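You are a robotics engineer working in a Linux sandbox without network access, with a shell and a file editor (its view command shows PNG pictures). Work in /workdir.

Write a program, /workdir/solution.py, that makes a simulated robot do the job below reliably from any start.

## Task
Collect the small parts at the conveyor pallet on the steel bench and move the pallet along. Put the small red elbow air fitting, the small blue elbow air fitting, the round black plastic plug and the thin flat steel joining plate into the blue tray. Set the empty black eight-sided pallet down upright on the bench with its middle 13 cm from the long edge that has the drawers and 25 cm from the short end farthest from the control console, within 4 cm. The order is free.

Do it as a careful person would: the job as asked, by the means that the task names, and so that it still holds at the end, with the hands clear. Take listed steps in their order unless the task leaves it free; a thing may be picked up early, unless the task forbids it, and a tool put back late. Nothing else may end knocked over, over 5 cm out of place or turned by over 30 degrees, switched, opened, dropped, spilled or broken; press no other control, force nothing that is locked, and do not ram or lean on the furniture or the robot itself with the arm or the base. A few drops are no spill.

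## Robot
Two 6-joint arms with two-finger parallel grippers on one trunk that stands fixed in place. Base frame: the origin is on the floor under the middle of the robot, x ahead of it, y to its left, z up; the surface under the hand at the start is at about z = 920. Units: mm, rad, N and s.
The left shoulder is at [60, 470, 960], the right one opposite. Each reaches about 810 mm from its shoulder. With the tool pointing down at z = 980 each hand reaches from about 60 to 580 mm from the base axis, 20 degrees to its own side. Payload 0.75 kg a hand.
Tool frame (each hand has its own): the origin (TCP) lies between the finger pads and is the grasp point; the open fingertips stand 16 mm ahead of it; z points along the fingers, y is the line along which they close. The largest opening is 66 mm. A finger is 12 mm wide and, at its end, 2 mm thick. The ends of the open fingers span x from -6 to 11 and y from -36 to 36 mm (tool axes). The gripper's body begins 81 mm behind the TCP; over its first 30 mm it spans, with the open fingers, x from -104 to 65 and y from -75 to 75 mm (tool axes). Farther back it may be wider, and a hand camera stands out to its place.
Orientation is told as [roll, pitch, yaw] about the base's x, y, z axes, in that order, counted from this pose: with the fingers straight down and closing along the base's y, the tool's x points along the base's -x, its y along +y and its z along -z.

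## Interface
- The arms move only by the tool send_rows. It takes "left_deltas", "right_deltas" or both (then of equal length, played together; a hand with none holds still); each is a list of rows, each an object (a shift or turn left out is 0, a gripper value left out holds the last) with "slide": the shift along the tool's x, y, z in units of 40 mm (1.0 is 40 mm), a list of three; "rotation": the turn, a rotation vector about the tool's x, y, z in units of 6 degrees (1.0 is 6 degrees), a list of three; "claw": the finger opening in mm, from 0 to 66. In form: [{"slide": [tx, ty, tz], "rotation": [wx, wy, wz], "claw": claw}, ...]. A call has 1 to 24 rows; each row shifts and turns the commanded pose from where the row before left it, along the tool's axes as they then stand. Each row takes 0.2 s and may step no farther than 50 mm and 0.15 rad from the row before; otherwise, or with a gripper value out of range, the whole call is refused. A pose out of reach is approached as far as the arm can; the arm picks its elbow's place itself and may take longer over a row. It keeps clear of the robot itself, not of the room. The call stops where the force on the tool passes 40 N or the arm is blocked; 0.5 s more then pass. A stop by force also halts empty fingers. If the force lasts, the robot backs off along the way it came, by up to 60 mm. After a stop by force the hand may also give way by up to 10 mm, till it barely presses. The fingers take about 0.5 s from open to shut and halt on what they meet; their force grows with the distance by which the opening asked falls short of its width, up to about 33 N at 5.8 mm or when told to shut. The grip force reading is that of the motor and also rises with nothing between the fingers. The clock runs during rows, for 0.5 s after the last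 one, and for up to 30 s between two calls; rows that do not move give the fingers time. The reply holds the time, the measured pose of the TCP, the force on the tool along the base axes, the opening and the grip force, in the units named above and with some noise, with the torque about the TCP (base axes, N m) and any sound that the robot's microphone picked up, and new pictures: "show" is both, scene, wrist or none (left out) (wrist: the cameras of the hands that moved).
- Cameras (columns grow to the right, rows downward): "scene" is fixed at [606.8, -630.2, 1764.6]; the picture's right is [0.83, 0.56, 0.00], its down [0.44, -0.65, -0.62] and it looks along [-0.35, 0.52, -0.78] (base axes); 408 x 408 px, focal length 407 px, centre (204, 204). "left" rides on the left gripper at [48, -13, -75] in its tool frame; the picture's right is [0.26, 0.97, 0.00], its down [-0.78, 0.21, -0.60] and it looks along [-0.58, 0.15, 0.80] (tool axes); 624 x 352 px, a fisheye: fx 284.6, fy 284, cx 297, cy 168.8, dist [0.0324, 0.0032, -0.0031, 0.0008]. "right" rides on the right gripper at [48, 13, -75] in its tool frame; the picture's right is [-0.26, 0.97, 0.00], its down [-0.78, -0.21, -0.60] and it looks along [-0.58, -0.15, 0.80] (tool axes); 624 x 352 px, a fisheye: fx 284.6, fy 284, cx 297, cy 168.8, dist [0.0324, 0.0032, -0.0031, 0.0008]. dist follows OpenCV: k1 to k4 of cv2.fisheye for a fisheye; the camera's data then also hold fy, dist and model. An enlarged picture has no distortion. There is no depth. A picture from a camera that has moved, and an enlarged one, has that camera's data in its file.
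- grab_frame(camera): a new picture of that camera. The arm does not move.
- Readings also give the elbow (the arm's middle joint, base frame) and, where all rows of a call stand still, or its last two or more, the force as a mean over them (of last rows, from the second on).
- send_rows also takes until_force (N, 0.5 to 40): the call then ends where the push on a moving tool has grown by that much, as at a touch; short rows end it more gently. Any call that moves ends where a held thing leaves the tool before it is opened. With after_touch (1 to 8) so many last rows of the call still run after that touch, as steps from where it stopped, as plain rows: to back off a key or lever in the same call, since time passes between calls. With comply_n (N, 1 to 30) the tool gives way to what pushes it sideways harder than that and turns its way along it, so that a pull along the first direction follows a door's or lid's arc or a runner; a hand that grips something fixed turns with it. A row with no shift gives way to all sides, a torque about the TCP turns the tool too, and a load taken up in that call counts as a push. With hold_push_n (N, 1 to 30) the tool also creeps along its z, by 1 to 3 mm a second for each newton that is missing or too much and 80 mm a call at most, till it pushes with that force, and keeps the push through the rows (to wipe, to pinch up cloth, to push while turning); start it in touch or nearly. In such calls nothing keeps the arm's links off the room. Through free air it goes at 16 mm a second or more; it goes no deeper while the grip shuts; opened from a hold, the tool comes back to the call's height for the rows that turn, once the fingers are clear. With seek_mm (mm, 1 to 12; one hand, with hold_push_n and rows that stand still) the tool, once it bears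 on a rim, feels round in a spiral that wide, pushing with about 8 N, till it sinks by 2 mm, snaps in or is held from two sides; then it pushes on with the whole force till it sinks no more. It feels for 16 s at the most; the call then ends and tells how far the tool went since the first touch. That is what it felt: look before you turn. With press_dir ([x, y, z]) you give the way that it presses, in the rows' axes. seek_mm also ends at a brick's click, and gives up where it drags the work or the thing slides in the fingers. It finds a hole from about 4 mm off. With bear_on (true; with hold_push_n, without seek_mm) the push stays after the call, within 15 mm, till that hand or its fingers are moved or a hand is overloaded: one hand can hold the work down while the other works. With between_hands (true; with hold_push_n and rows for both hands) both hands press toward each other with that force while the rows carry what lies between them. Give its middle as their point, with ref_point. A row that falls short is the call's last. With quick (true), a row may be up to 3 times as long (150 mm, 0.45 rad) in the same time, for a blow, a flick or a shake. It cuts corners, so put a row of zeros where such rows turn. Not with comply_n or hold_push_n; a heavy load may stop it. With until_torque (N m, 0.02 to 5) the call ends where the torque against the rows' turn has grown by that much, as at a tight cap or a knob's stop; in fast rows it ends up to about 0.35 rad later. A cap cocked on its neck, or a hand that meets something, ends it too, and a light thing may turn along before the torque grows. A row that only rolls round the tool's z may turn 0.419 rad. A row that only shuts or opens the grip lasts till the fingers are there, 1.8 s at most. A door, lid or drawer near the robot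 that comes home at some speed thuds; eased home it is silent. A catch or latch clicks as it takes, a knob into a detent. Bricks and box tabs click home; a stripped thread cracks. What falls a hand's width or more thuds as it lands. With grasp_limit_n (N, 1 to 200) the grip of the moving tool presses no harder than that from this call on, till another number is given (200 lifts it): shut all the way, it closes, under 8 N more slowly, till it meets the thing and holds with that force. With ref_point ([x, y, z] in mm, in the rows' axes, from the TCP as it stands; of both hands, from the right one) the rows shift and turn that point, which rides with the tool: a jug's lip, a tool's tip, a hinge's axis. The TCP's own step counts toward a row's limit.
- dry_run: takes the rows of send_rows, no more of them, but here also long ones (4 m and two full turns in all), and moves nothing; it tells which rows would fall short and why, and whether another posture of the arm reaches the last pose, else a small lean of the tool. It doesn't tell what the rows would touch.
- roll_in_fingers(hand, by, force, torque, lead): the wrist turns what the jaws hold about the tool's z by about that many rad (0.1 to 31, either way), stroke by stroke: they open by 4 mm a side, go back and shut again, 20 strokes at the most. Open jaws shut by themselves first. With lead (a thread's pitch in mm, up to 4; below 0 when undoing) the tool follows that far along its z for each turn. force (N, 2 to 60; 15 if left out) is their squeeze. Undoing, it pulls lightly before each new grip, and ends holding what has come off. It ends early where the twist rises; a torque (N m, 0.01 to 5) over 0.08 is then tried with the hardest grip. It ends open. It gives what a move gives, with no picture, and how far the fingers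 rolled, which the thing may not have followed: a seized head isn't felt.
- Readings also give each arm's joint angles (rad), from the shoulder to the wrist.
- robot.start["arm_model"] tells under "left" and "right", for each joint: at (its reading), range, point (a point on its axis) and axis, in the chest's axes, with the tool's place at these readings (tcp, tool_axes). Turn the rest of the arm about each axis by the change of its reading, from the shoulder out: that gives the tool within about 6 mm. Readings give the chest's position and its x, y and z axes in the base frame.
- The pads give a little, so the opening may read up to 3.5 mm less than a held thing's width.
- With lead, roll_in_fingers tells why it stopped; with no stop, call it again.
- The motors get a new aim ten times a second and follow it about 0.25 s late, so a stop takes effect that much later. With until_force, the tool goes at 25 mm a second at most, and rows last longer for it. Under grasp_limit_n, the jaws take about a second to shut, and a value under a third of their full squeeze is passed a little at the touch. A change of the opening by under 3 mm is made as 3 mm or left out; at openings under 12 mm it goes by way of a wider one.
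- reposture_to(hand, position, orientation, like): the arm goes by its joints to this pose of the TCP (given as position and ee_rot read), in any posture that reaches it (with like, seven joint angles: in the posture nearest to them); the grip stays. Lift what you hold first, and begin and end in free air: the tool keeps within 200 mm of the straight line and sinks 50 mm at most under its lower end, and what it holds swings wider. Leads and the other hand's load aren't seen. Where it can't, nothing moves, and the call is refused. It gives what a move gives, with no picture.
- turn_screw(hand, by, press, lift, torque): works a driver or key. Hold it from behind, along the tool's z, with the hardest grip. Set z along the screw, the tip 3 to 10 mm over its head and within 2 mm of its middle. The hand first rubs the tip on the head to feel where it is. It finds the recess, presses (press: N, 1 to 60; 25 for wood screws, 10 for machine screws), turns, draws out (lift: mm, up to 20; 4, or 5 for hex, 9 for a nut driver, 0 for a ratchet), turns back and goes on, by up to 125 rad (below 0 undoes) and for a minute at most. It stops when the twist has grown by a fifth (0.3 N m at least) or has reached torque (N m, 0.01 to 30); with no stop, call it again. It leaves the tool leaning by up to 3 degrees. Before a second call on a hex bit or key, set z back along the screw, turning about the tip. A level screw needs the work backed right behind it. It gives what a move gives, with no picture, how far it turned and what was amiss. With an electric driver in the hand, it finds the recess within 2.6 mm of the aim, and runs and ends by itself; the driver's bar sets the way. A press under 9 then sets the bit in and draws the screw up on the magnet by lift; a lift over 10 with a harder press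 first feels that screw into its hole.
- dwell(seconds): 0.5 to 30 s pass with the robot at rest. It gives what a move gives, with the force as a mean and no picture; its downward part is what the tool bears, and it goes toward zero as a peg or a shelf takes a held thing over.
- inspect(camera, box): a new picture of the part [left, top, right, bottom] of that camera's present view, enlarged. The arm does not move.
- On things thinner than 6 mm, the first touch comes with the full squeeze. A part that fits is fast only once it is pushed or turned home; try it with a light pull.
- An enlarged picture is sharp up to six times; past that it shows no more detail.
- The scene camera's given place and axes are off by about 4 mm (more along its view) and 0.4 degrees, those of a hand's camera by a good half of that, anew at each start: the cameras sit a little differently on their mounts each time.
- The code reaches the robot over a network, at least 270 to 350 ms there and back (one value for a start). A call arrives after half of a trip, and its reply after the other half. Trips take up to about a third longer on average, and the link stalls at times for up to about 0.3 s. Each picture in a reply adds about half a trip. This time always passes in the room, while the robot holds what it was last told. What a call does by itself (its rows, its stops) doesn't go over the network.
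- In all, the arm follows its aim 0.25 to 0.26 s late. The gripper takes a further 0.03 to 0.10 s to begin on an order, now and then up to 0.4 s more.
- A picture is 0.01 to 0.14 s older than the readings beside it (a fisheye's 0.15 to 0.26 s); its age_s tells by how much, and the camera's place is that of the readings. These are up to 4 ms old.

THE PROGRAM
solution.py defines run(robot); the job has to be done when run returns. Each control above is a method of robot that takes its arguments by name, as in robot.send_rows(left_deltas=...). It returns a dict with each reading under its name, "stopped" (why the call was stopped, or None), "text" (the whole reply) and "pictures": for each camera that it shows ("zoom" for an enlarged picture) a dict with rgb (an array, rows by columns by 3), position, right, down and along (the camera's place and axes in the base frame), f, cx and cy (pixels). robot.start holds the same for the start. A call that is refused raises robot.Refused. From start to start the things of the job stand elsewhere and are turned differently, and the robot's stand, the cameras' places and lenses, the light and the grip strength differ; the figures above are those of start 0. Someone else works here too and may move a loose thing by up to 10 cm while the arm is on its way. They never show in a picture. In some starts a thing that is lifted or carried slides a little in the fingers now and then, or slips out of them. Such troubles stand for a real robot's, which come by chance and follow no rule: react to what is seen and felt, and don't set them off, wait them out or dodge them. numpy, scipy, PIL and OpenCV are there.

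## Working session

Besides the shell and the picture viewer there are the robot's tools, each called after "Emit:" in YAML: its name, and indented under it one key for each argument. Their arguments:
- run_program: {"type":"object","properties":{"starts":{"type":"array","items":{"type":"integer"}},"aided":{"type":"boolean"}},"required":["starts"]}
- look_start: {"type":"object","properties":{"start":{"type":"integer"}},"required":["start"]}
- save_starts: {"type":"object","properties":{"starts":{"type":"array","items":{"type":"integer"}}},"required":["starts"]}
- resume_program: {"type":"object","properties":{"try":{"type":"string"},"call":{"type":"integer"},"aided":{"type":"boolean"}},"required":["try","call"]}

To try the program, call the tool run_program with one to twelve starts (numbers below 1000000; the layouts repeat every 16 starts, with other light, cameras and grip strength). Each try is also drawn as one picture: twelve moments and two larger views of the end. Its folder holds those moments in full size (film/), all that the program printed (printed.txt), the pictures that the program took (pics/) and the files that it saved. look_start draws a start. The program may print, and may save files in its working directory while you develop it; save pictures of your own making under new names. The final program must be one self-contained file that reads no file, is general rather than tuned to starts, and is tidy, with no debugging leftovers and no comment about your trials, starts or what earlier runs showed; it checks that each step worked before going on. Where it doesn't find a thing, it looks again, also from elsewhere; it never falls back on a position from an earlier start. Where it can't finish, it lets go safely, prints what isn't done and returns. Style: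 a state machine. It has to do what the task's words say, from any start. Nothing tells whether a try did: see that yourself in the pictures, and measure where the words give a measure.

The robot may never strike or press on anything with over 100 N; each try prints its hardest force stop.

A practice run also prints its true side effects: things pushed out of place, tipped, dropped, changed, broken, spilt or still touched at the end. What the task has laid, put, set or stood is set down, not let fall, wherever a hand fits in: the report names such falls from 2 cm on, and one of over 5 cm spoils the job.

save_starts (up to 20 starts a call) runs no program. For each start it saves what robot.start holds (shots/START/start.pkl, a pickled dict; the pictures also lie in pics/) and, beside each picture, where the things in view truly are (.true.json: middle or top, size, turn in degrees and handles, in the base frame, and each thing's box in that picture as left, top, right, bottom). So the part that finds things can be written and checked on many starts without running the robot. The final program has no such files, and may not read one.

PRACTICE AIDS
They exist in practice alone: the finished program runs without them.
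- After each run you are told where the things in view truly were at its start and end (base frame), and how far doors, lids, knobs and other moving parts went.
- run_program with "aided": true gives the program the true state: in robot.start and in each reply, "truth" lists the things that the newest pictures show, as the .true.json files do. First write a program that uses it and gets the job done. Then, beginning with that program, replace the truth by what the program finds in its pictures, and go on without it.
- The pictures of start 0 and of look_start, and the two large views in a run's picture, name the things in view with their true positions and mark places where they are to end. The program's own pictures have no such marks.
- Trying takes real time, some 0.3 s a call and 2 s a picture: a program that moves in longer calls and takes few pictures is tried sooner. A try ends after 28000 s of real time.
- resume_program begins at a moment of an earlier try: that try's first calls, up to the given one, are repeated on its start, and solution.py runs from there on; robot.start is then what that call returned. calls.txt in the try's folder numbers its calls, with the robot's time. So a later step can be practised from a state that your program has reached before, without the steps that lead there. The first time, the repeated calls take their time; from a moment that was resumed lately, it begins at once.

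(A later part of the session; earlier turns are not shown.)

View /workdir/runs/026_start2051/film.png

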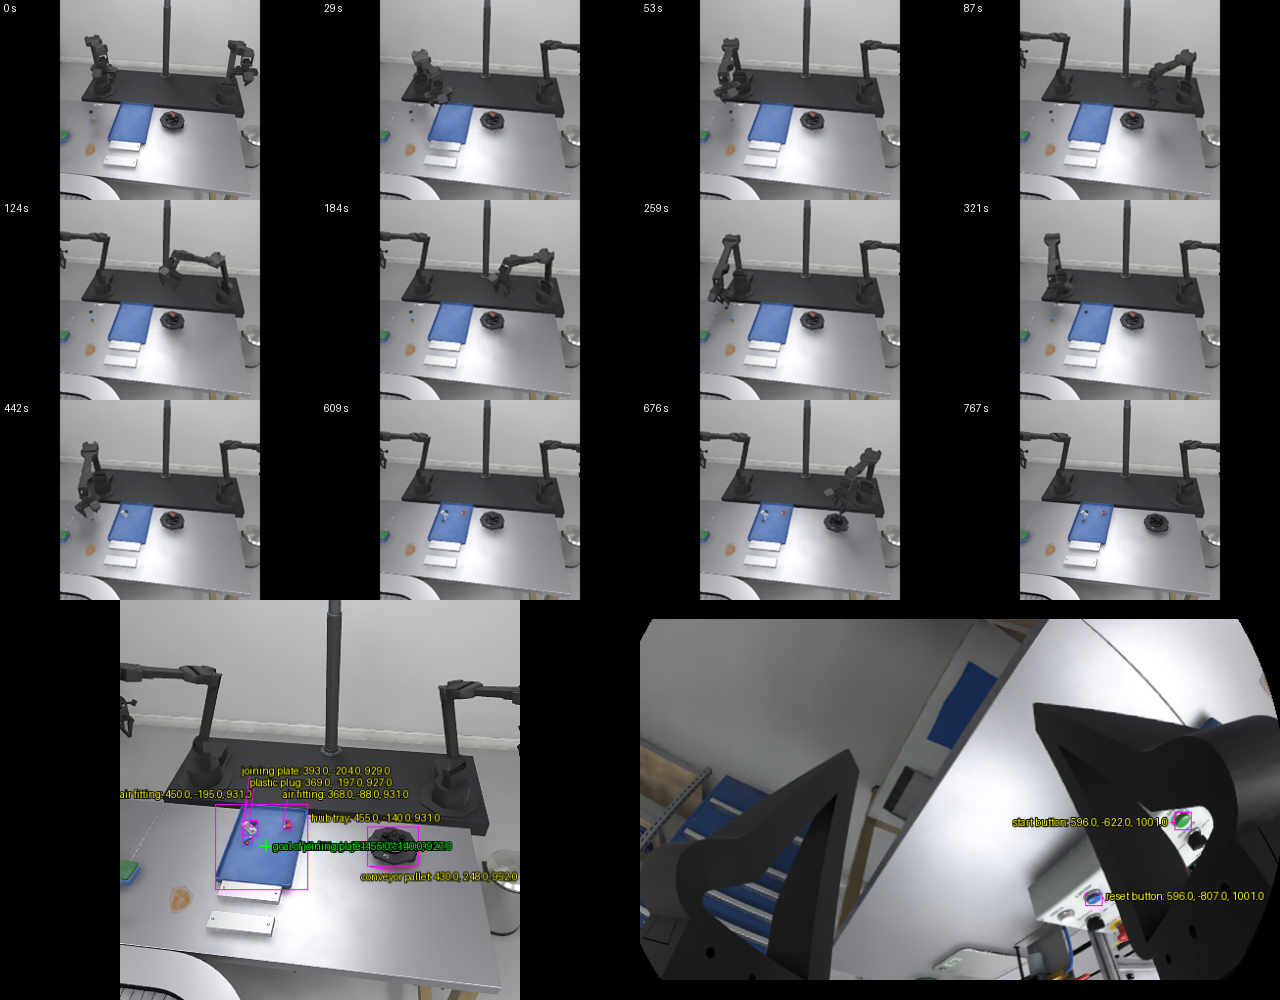

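Emit:
run_program:
  starts: [2136,2153,2170,2187,2204,2221,2238,2255]

```text
start 2136: the program ran to its end; ended at 669 s after 430 calls; force stops 0; side effects: none; picture: runs/027_start2136/film.png
truly, at the start (base frame, mm): air fitting middle [507.0, 86.0, 991.0], turned -61.0 degrees; hub tray middle [455.0, -140.0, 931.0], turned -180.0 degrees; air fitting middle [463.0, -450.0, 927.0], turned 118.0 degrees; plastic plug middle [355.0, -421.0, 923.0], turned -25.0 degrees; joining plate middle [495.0, -396.0, 921.0], turned -73.0 degrees; conveyor pallet middle [510.0, 86.0, 952.0], turned -61.0 degrees; bench front strip top [425.0, -500.0, 920.0], turned -180.0 degrees; fittings drawer middle [448.0, -280.0, 783.0], slid to 0.0 (shut 0.0, open 320.0)
truly, at the end (base frame, mm): air fitting middle [372.0, -81.0, 931.0], turned -64.0 degrees; hub tray middle [455.0, -140.0, 931.0], turned 180.0 degrees; air fitting middle [389.0, -120.0, 931.0], turned 136.0 degrees; plastic plug middle [349.0, -199.0, 927.0], turned 5.0 degrees; joining plate middle [433.0, -198.0, 925.0], turned -88.0 degrees; conveyor pallet middle [433.0, 250.0, 952.0], turned -61.0 degrees; bench front strip top [425.0, -500.0, 920.0], turned -180.0 degrees; reset button middle [596.0, -807.0, 1001.0], slid to -0.0 (shut 0.0, open 4.0)
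truly, parts that move: fittings drawer slides from 0 (shut) to 320 (open) mm: 0 at the start, 0 to 0 on the way, 0 at the end; start button slides from 0 (shut) to 4 (open) mm: -0 at the start, -0 to -0 on the way, -0 at the end; stop button slides from 0 (shut) to 4 (open) mm: -0 at the start, -0 to -0 on the way, -0 at the end; jog button slides from 0 (shut) to 4 (open) mm: -0 at the start, -0 to -0 on the way, -0 at the end; reset button slides from 0 (shut) to 4 (open) mm: -0 at the start, -0 to -0 on the way, -0 at the end; mode switch turns from 0 (shut) to 90 (open) degrees: 0 at the start, 0 to 0 on the way, 0 at the end; speed switch turns from 0 (shut) to 90 (open) degrees: 0 at the start, 0 to 0 on the way, 0 at the end; tools drawer slides from 0 (shut) to 320 (open) mm: 0 at the start, 0 to 0 on the way, 0 at the end
All parts are in the tray and the pallet is in place.

start 2153: the program ran to its end; ended at 677 s after 422 calls; force stops 0; side effects: none; picture: runs/027_start2153/film.png
truly, at the start (base frame, mm): air fitting middle [406.0, 190.0, 991.0], turned -111.0 degrees; hub tray middle [405.0, -90.0, 931.0], turned -180.0 degrees; air fitting middle [463.0, -309.0, 927.0], turned 12.0 degrees; plastic plug middle [274.0, -333.0, 923.0], turned 104.0 degrees; joining plate middle [385.0, -360.0, 921.0], turned 117.0 degrees; conveyor pallet middle [408.0, 188.0, 952.0], turned -111.0 degrees; bench front strip top [375.0, -450.0, 920.0], turned -180.0 degrees; fittings drawer middle [398.0, -230.0, 783.0], slid to 0.0 (shut 0.0, open 320.0); sponge middle [570.0, -475.0, 936.0]
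truly, at the end (base frame, mm): air fitting middle [355.0, -24.0, 931.0], turned -161.0 degrees; hub tray middle [405.0, -90.0, 931.0], turned -180.0 degrees; air fitting middle [299.0, -73.0, 931.0], turned -33.0 degrees; plastic plug middle [300.0, -151.0, 927.0], turned 121.0 degrees; joining plate middle [383.0, -150.0, 925.0], turned 100.0 degrees; conveyor pallet middle [386.0, 298.0, 952.0], turned -111.0 degrees; bench front strip top [375.0, -450.0, 920.0], turned -180.0 degrees; stop button middle [546.0, -633.0, 1001.0], slid to -0.0 (shut 0.0, open 4.0); push button middle [546.0, -818.0, 1001.0], slid to -0.0 (shut 0.0, open 4.0); mode switch middle [617.0, -656.0, 1005.0], turned to 0.0 degrees (shut 0.0, open 90.0); sponge middle [570.0, -475.0, 936.0]
truly, parts that move: fittings drawer slides from 0 (shut) to 320 (open) mm: 0 at the start, 0 to 0 on the way, 0 at the end; stop button slides from 0 (shut) to 4 (open) mm: -0 at the start, -0 to -0 on the way, -0 at the end; jog button slides from 0 (shut) to 4 (open) mm: -0 at the start, -0 to -0 on the way, -0 at the end; start button slides from 0 (shut) to 4 (open) mm: -0 at the start, -0 to -0 on the way, -0 at the end; mode switch turns from 0 (shut) to 90 (open) degrees: 0 at the start, 0 to 0 on the way, 0 at the end; speed switch turns from 0 (shut) to 90 (open) degrees: 0 at the start, 0 to 0 on the way, 0 at the end; gate switch turns from 0 (shut) to 90 (open) degrees: 0 at the start, 0 to 0 on the way, 0 at the end; tools drawer slides from 0 (shut) to 320 (open) mm: 0 at the start, 0 to 0 on the way, 0 at the end
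All parts are in the tray and the pallet is in place.

start 2170: the program ran to its end; ended at 754 s after 457 calls; force stops 0; side effects: none; picture: runs/027_start2170/film.png
truly, at the start (base frame, mm): air fitting middle [424.0, 228.0, 991.0], turned -110.0 degrees; hub tray middle [405.0, -90.0, 931.0], turned -180.0 degrees; air fitting middle [345.0, -326.0, 927.0], turned -48.0 degrees; plastic plug middle [398.0, -308.0, 923.0], turned -133.0 degrees; joining plate middle [290.0, -272.0, 921.0], turned 156.0 degrees; conveyor pallet middle [426.0, 226.0, 952.0], turned -110.0 degrees; bench front strip top [375.0, -450.0, 920.0], turned -180.0 degrees; fittings drawer middle [398.0, -230.0, 783.0], slid to 0.0 (shut 0.0, open 320.0); tools drawer middle [398.0, 250.0, 783.0], slid to 0.0 (shut 0.0, open 320.0)
truly, at the end (base frame, mm): air fitting middle [379.0, -49.0, 931.0], turned -139.0 degrees; hub tray middle [404.0, -89.0, 931.0], turned -180.0 degrees; air fitting middle [300.0, -51.0, 931.0], turned 62.0 degrees; plastic plug middle [397.0, -146.0, 927.0], turned -110.0 degrees; joining plate middle [315.0, -128.0, 925.0], turned 142.0 degrees; conveyor pallet middle [380.0, 301.0, 952.0], turned -111.0 degrees; bench front strip top [375.0, -450.0, 920.0], turned -180.0 degrees; stop button middle [546.0, -633.0, 1001.0], slid to -0.0 (shut 0.0, open 4.0); reset button middle [546.0, -757.0, 1001.0], slid to -0.0 (shut 0.0, open 4.0); push button middle [546.0, -818.0, 1001.0], slid to -0.0 (shut 0.0, open 4.0); mode switch middle [617.0, -656.0, 1005.0], turned to 0.0 degrees (shut 0.0, open 90.0); sponge middle [570.0, -475.0, 936.0]
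truly, parts that move: fittings drawer slides from 0 (shut) to 320 (open) mm: 0 at the start, 0 to 0 on the way, 0 at the end; tools drawer slides from 0 (shut) to 320 (open) mm: 0 at the start, 0 to 0 on the way, 0 at the end; start button slides from 0 (shut) to 4 (open) mm: -0 at the start, -0 to -0 on the way, -0 at the end; speed switch turns from 0 (shut) to 90 (open) degrees: 0 at the start, 0 to 0 on the way, 0 at the end; stop button slides from 0 (shut) to 4 (open) mm: -0 at the start, -0 to -0 on the way, -0 at the end; mode switch turns from 0 (shut) to 90 (open) degrees: 0 at the start, 0 to 0 on the way, 0 at the end; jog button slides from 0 (shut) to 4 (open) mm: -0 at the start, -0 to -0 on the way, -0 at the end; reset button slides from 0 (shut) to 4 (open) mm: -0 at the start, -0 to -0 on the way, -0 at the end
aim: the blue fitting is no longer there
All parts are in the tray and the pallet is in place.

start 2187: the program ran to its end; ended at 676 s after 418 calls; force stops 0; side effects: none; picture: runs/027_start2187/film.png
truly, at the start (base frame, mm): air fitting middle [480.0, 203.0, 991.0], turned -44.0 degrees; hub tray middle [405.0, -90.0, 931.0], turned -180.0 degrees; air fitting middle [437.0, -336.0, 927.0], turned -26.0 degrees; plastic plug middle [378.0, -271.0, 923.0], turned 20.0 degrees; joining plate middle [342.0, -342.0, 921.0], turned -109.0 degrees; conveyor pallet middle [483.0, 204.0, 952.0], turned -44.0 degrees; bench front strip top [375.0, -450.0, 920.0], turned -180.0 degrees; tools drawer middle [398.0, 250.0, 783.0], slid to 0.0 (shut 0.0, open 320.0); fittings drawer middle [398.0, -230.0, 783.0], slid to 0.0 (shut 0.0, open 320.0); sponge middle [570.0, -475.0, 936.0]
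truly, at the end (base frame, mm): air fitting middle [365.0, -34.0, 931.0], turned -49.0 degrees; hub tray middle [404.0, -89.0, 931.0], turned -180.0 degrees; air fitting middle [300.0, -53.0, 931.0], turned -28.0 degrees; plastic plug middle [380.0, -147.0, 927.0], turned 30.0 degrees; joining plate middle [295.0, -128.0, 925.0], turned 1.0 degrees; conveyor pallet middle [385.0, 295.0, 952.0], turned -44.0 degrees; bench front strip top [375.0, -450.0, 920.0], turned -180.0 degrees; stop button middle [546.0, -633.0, 1001.0], slid to -0.0 (shut 0.0, open 4.0); reset button middle [546.0, -757.0, 1001.0], slid to -0.0 (shut 0.0, open 4.0); push button middle [546.0, -818.0, 1001.0], slid to -0.0 (shut 0.0, open 4.0); mode switch middle [617.0, -656.0, 1005.0], turned to 0.0 degrees (shut 0.0, open 90.0); speed switch middle [617.0, -579.0, 1005.0], turned to 0.0 degrees (shut 0.0, open 90.0); sponge middle [570.0, -475.0, 936.0]; chute switch middle [617.0, -810.0, 1005.0], turned to 0.0 degrees (shut 0.0, open 90.0)
truly, parts that move: tools drawer slides from 0 (shut) to 320 (open) mm: 0 at the start, 0 to 0 on the way, 0 at the end; fittings drawer slides from 0 (shut) to 320 (open) mm: 0 at the start, 0 to 0 on the way, 0 at the end; stop button slides from 0 (shut) to 4 (open) mm: -0 at the start, -0 to -0 on the way, -0 at the end; jog button slides from 0 (shut) to 4 (open) mm: -0 at the start, -0 to -0 on the way, -0 at the end; reset button slides from 0 (shut) to 4 (open) mm: -0 at the start, -0 to -0 on the way, -0 at the end; mode switch turns from 0 (shut) to 90 (open) degrees: 0 at the start, 0 to 0 on the way, 0 at the end; gate switch turns from 0 (shut) to 90 (open) degrees: 0 at the start, 0 to 0 on the way, 0 at the end; start button slides from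 0 (shut) to 4 (open) mm: -0 at the start, -0 to -0 on the way, -0 at the end
All parts are in the tray and the pallet is in place.

start 2204: the program ran to its end; ended at 758 s after 455 calls; force stops 0; side effects: none; picture: runs/027_start2204/film.png
truly, at the start (base frame, mm): air fitting middle [527.0, 153.0, 991.0], turned -11.0 degrees; hub tray middle [505.0, -90.0, 931.0], turned -180.0 degrees; air fitting middle [562.0, -393.0, 927.0], turned -122.0 degrees; plastic plug middle [523.0, -307.0, 923.0], turned -39.0 degrees; joining plate middle [448.0, -368.0, 921.0], turned -135.0 degrees; conveyor pallet middle [529.0, 155.0, 952.0], turned -11.0 degrees; bench front strip top [475.0, -450.0, 920.0], turned -180.0 degrees; fittings drawer middle [498.0, -230.0, 783.0], slid to 0.0 (shut 0.0, open 320.0)
truly, at the end (base frame, mm): air fitting middle [489.0, -55.0, 931.0], turned -49.0 degrees; hub tray middle [505.0, -90.0, 931.0], turned 180.0 degrees; air fitting middle [393.0, -71.0, 931.0], turned 175.0 degrees; plastic plug middle [399.0, -150.0, 927.0], turned -20.0 degrees; joining plate middle [463.0, -148.0, 925.0], turned -86.0 degrees; conveyor pallet middle [479.0, 299.0, 952.0], turned -11.0 degrees; bench front strip top [475.0, -450.0, 920.0], turned -180.0 degrees; stop button middle [646.0, -633.0, 1001.0], slid to -0.0 (shut 0.0, open 4.0)
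truly, parts that move: fittings drawer slides from 0 (shut) to 320 (open) mm: 0 at the start, 0 to 0 on the way, 0 at the end; jog button slides from 0 (shut) to 4 (open) mm: -0 at the start, -0 to -0 on the way, -0 at the end; reset button slides from 0 (shut) to 4 (open) mm: -0 at the start, -0 to -0 on the way, -0 at the end; start button slides from 0 (shut) to 4 (open) mm: -0 at the start, -0 to -0 on the way, -0 at the end; stop button slides from 0 (shut) to 4 (open) mm: -0 at the start, -0 to -0 on the way, -0 at the end; speed switch turns from 0 (shut) to 90 (open) degrees: 0 at the start, 0 to 0 on the way, 0 at the end; mode switch turns from 0 (shut) to 90 (open) degrees: 0 at the start, 0 to 0 on the way, 0 at the end; tools drawer slides from 0 (shut) to 320 (open) mm: 0 at the start, 0 to 0 on the way, 0 at the end
aim: the blue fitting is no longer there
All parts are in the tray and the pallet is in place.

start 2221: the program ran to its end; ended at 644 s after 399 calls; force stops 0; side effects: none; picture: runs/027_start2221/film.png
truly, at the start (base frame, mm): air fitting middle [421.0, 207.0, 991.0], turned 148.0 degrees; hub tray middle [405.0, -90.0, 931.0], turned -180.0 degrees; air fitting middle [498.0, -293.0, 927.0], turned 129.0 degrees; plastic plug middle [365.0, -265.0, 923.0], turned 158.0 degrees; joining plate middle [342.0, -363.0, 921.0], turned 94.0 degrees; conveyor pallet middle [418.0, 206.0, 952.0], turned 148.0 degrees; bench front strip top [375.0, -450.0, 920.0], turned -180.0 degrees; fittings drawer middle [398.0, -230.0, 783.0], slid to 0.0 (shut 0.0, open 320.0); tools drawer middle [398.0, 250.0, 783.0], slid to 0.0 (shut 0.0, open 320.0)
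truly, at the end (base frame, mm): air fitting middle [288.0, -29.0, 931.0], turned -156.0 degrees; hub tray middle [405.0, -90.0, 931.0], turned 180.0 degrees; air fitting middle [450.0, -145.0, 931.0], turned 130.0 degrees; plastic plug middle [364.0, -154.0, 927.0], turned 168.0 degrees; joining plate middle [297.0, -110.0, 925.0], turned 180.0 degrees; conveyor pallet middle [378.0, 302.0, 952.0], turned 148.0 degrees; bench front strip top [375.0, -450.0, 920.0], turned -180.0 degrees; stop button middle [546.0, -633.0, 1001.0], slid to -0.0 (shut 0.0, open 4.0); start button middle [546.0, -572.0, 1001.0], slid to -0.0 (shut 0.0, open 4.0); push button middle [546.0, -818.0, 1001.0], slid to -0.0 (shut 0.0, open 4.0); mode switch middle [617.0, -656.0, 1005.0], turned to 0.0 degrees (shut 0.0, open 90.0); speed switch middle [617.0, -579.0, 1005.0], turned to 0.0 degrees (shut 0.0, open 90.0); gate switch middle [617.0, -733.0, 1005.0], turned to 0.0 degrees (shut 0.0, open 90.0); sponge middle [570.0, -475.0, 936.0]
truly, parts that move: fittings drawer slides from 0 (shut) to 320 (open) mm: 0 at the start, 0 to 0 on the way, 0 at the end; tools drawer slides from 0 (shut) to 320 (open) mm: 0 at the start, 0 to 0 on the way, 0 at the end; stop button slides from 0 (shut) to 4 (open) mm: -0 at the start, -0 to -0 on the way, -0 at the end; start button slides from 0 (shut) to 4 (open) mm: -0 at the start, -0 to -0 on the way, -0 at the end; mode switch turns from 0 (shut) to 90 (open) degrees: 0 at the start, 0 to 0 on the way, 0 at the end; speed switch turns from 0 (shut) to 90 (open) degrees: 0 at the start, 0 to 0 on the way, 0 at the end; gate switch turns from 0 (shut) to 90 (open) degrees: 0 at the start, 0 to 0 on the way, 0 at the end; jog button slides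 from 0 (shut) to 4 (open) mm: -0 at the start, -0 to -0 on the way, -0 at the end
All parts are in the tray and the pallet is in place.

start 2238: the program ran to its end; ended at 658 s after 421 calls; force stops 0; side effects: none; picture: runs/027_start2238/film.png
truly, at the start (base frame, mm): air fitting middle [510.0, 211.0, 991.0], turned -65.0 degrees; hub tray middle [488.0, -73.0, 931.0], turned -91.0 degrees; air fitting middle [543.0, -306.0, 927.0], turned 100.0 degrees; plastic plug middle [315.0, -200.0, 923.0], turned 61.0 degrees; joining plate middle [391.0, -284.0, 921.0], turned 39.0 degrees; conveyor pallet middle [513.0, 211.0, 952.0], turned -65.0 degrees; bench front strip top [425.0, -400.0, 920.0], turned -180.0 degrees; fittings drawer middle [448.0, -180.0, 783.0], slid to 0.0 (shut 0.0, open 320.0)
truly, at the end (base frame, mm): air fitting middle [464.0, 39.0, 931.0], turned -135.0 degrees; hub tray middle [488.0, -73.0, 931.0], turned -91.0 degrees; air fitting middle [507.0, -176.0, 931.0], turned 123.0 degrees; plastic plug middle [431.0, -179.0, 927.0], turned 50.0 degrees; joining plate middle [428.0, -114.0, 925.0], turned 170.0 degrees; conveyor pallet middle [432.0, 344.0, 952.0], turned -60.0 degrees; bench front strip top [425.0, -400.0, 920.0], turned -180.0 degrees; jog button middle [596.0, -645.0, 1001.0], slid to -0.0 (shut 0.0, open 4.0); stop button middle [596.0, -583.0, 1001.0], slid to -0.0 (shut 0.0, open 4.0); push button middle [596.0, -768.0, 1001.0], slid to -0.0 (shut 0.0, open 4.0)
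truly, parts that move: fittings drawer slides from 0 (shut) to 320 (open) mm: 0 at the start, 0 to 0 on the way, 0 at the end; jog button slides from 0 (shut) to 4 (open) mm: -0 at the start, -0 to -0 on the way, -0 at the end; speed switch turns from 0 (shut) to 90 (open) degrees: 0 at the start, 0 to 0 on the way, 0 at the end; mode switch turns from 0 (shut) to 90 (open) degrees: 0 at the start, 0 to 0 on the way, 0 at the end; start button slides from 0 (shut) to 4 (open) mm: -0 at the start, -0 to -0 on the way, -0 at the end; stop button slides from 0 (shut) to 4 (open) mm: -0 at the start, -0 to -0 on the way, -0 at the end; gate switch turns from 0 (shut) to 90 (open) degrees: 0 at the start, 0 to 0 on the way, 0 at the end; tools drawer slides from 0 (shut) to 320 (open) mm: 0 at the start, 0 to 0 on the way, 0 at the end
All parts are in the tray and the pallet is in place.

start 2255: the program ran to its end; ended at 718 s after 452 calls; force stops 0; side effects: none; picture: runs/027_start2255/film.png
truly, at the start (base frame, mm): air fitting middle [530.0, 237.0, 991.0], turned 67.0 degrees; hub tray middle [455.0, -40.0, 931.0], turned -180.0 degrees; air fitting middle [409.0, -300.0, 927.0], turned -60.0 degrees; plastic plug middle [324.0, -276.0, 923.0], turned 46.0 degrees; joining plate middle [417.0, -226.0, 921.0], turned 62.0 degrees; conveyor pallet middle [528.0, 239.0, 952.0], turned 67.0 degrees; bench front strip top [425.0, -400.0, 920.0], turned -180.0 degrees; fittings drawer middle [448.0, -180.0, 783.0], slid to 0.0 (shut 0.0, open 320.0)
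truly, at the end (base frame, mm): air fitting middle [392.0, 23.0, 931.0], turned 36.0 degrees; hub tray middle [455.0, -40.0, 931.0], turned 180.0 degrees; air fitting middle [346.0, -27.0, 931.0], turned -32.0 degrees; plastic plug middle [350.0, -104.0, 927.0], turned 61.0 degrees; joining plate middle [411.0, -100.0, 925.0], turned 101.0 degrees; conveyor pallet middle [432.0, 346.0, 952.0], turned 68.0 degrees; bench front strip top [425.0, -400.0, 920.0], turned -180.0 degrees; jog button middle [596.0, -645.0, 1001.0], slid to -0.0 (shut 0.0, open 4.0); reset button middle [596.0, -707.0, 1001.0], slid to -0.0 (shut 0.0, open 4.0); stop button middle [596.0, -583.0, 1001.0], slid to -0.0 (shut 0.0, open 4.0); start button middle [596.0, -522.0, 1001.0], slid to -0.0 (shut 0.0, open 4.0)
truly, parts that move: fittings drawer slides from 0 (shut) to 320 (open) mm: 0 at the start, 0 to 0 on the way, 0 at the end; stop button slides from 0 (shut) to 4 (open) mm: -0 at the start, -0 to -0 on the way, -0 at the end; start button slides from 0 (shut) to 4 (open) mm: -0 at the start, -0 to -0 on the way, -0 at the end; speed switch turns from 0 (shut) to 90 (open) degrees: 0 at the start, 0 to 0 on the way, 0 at the end; mode switch turns from 0 (shut) to 90 (open) degrees: 0 at the start, 0 to 0 on the way, 0 at the end; tools drawer slides from 0 (shut) to 320 (open) mm: 0 at the start, 0 to 0 on the way, 0 at the end; jog button slides from 0 (shut) to 4 (open) mm: -0 at the start, -0 to -0 on the way, -0 at the end; reset button slides from 0 (shut) to 4 (open) mm: -0 at the start, -0 to -0 on the way, -0 at the end
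grip: the fingers came down on something beside the pallet
All parts are in the tray and the pallet is in place.
```

View /workdir/runs/027_start2255/film.png

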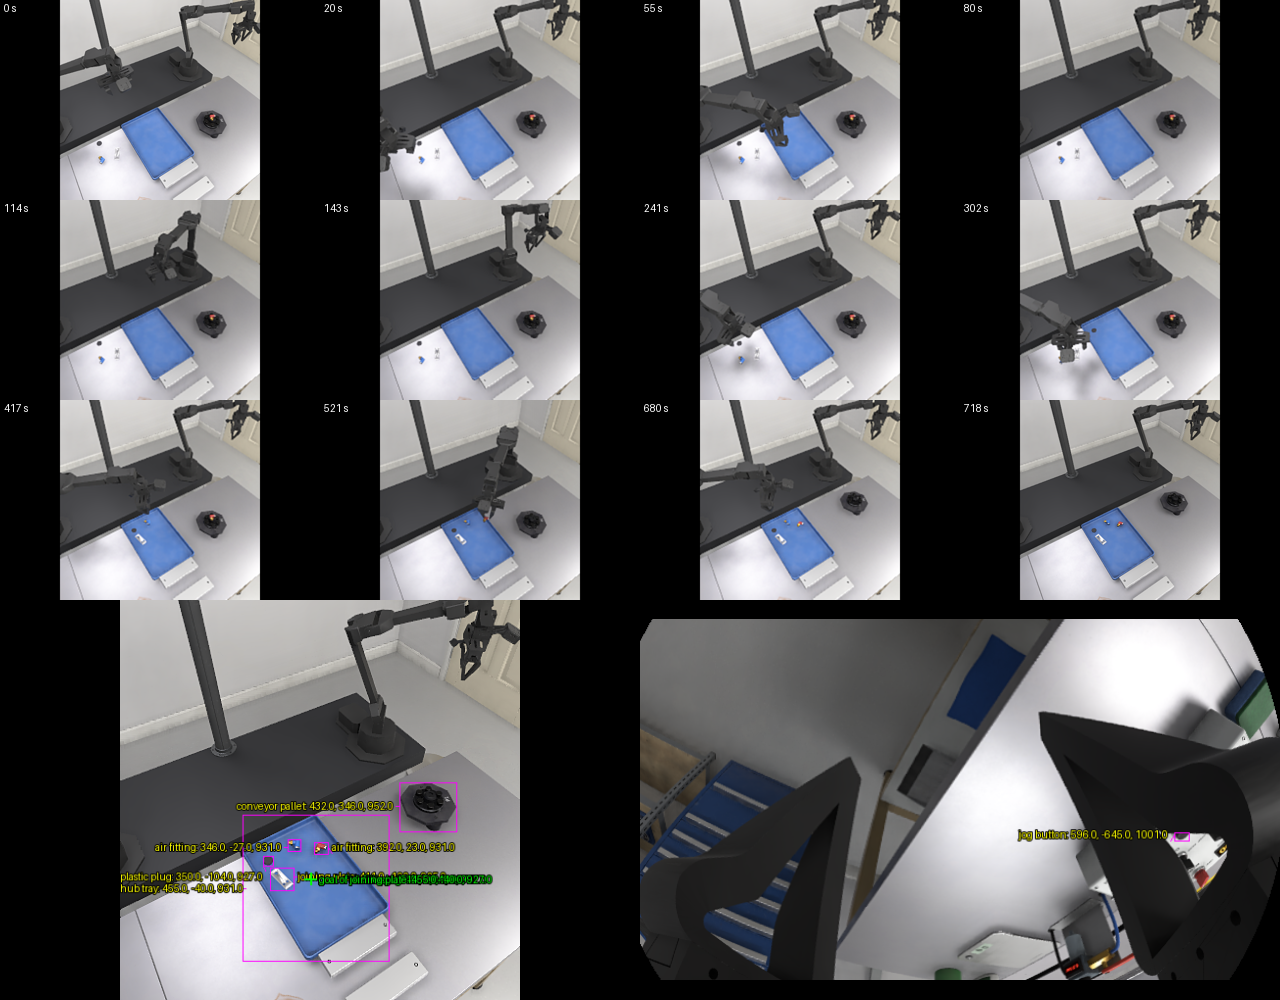

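```bash
cd /workdir; cmp solution.py runs/027_start2255/solution.py && cmp solution.py runs/026_start2000/solution.py && echo same; grep -n -i "open(\|pickle\|truth\|debug\|trial\|earlier\|imwrite\|TODO" solution.py; grep -n "print(" solution.py; tail -5 solution.py
```

```text
same
1205:                print(f'{state.__name__}: {trouble}')
1515:        print('Not done: ' + ', '.join(missing) if missing else 'All parts are in the tray and the pallet is in place.')
        self.use(None)


def run(robot):
    Job(robot).run()
```

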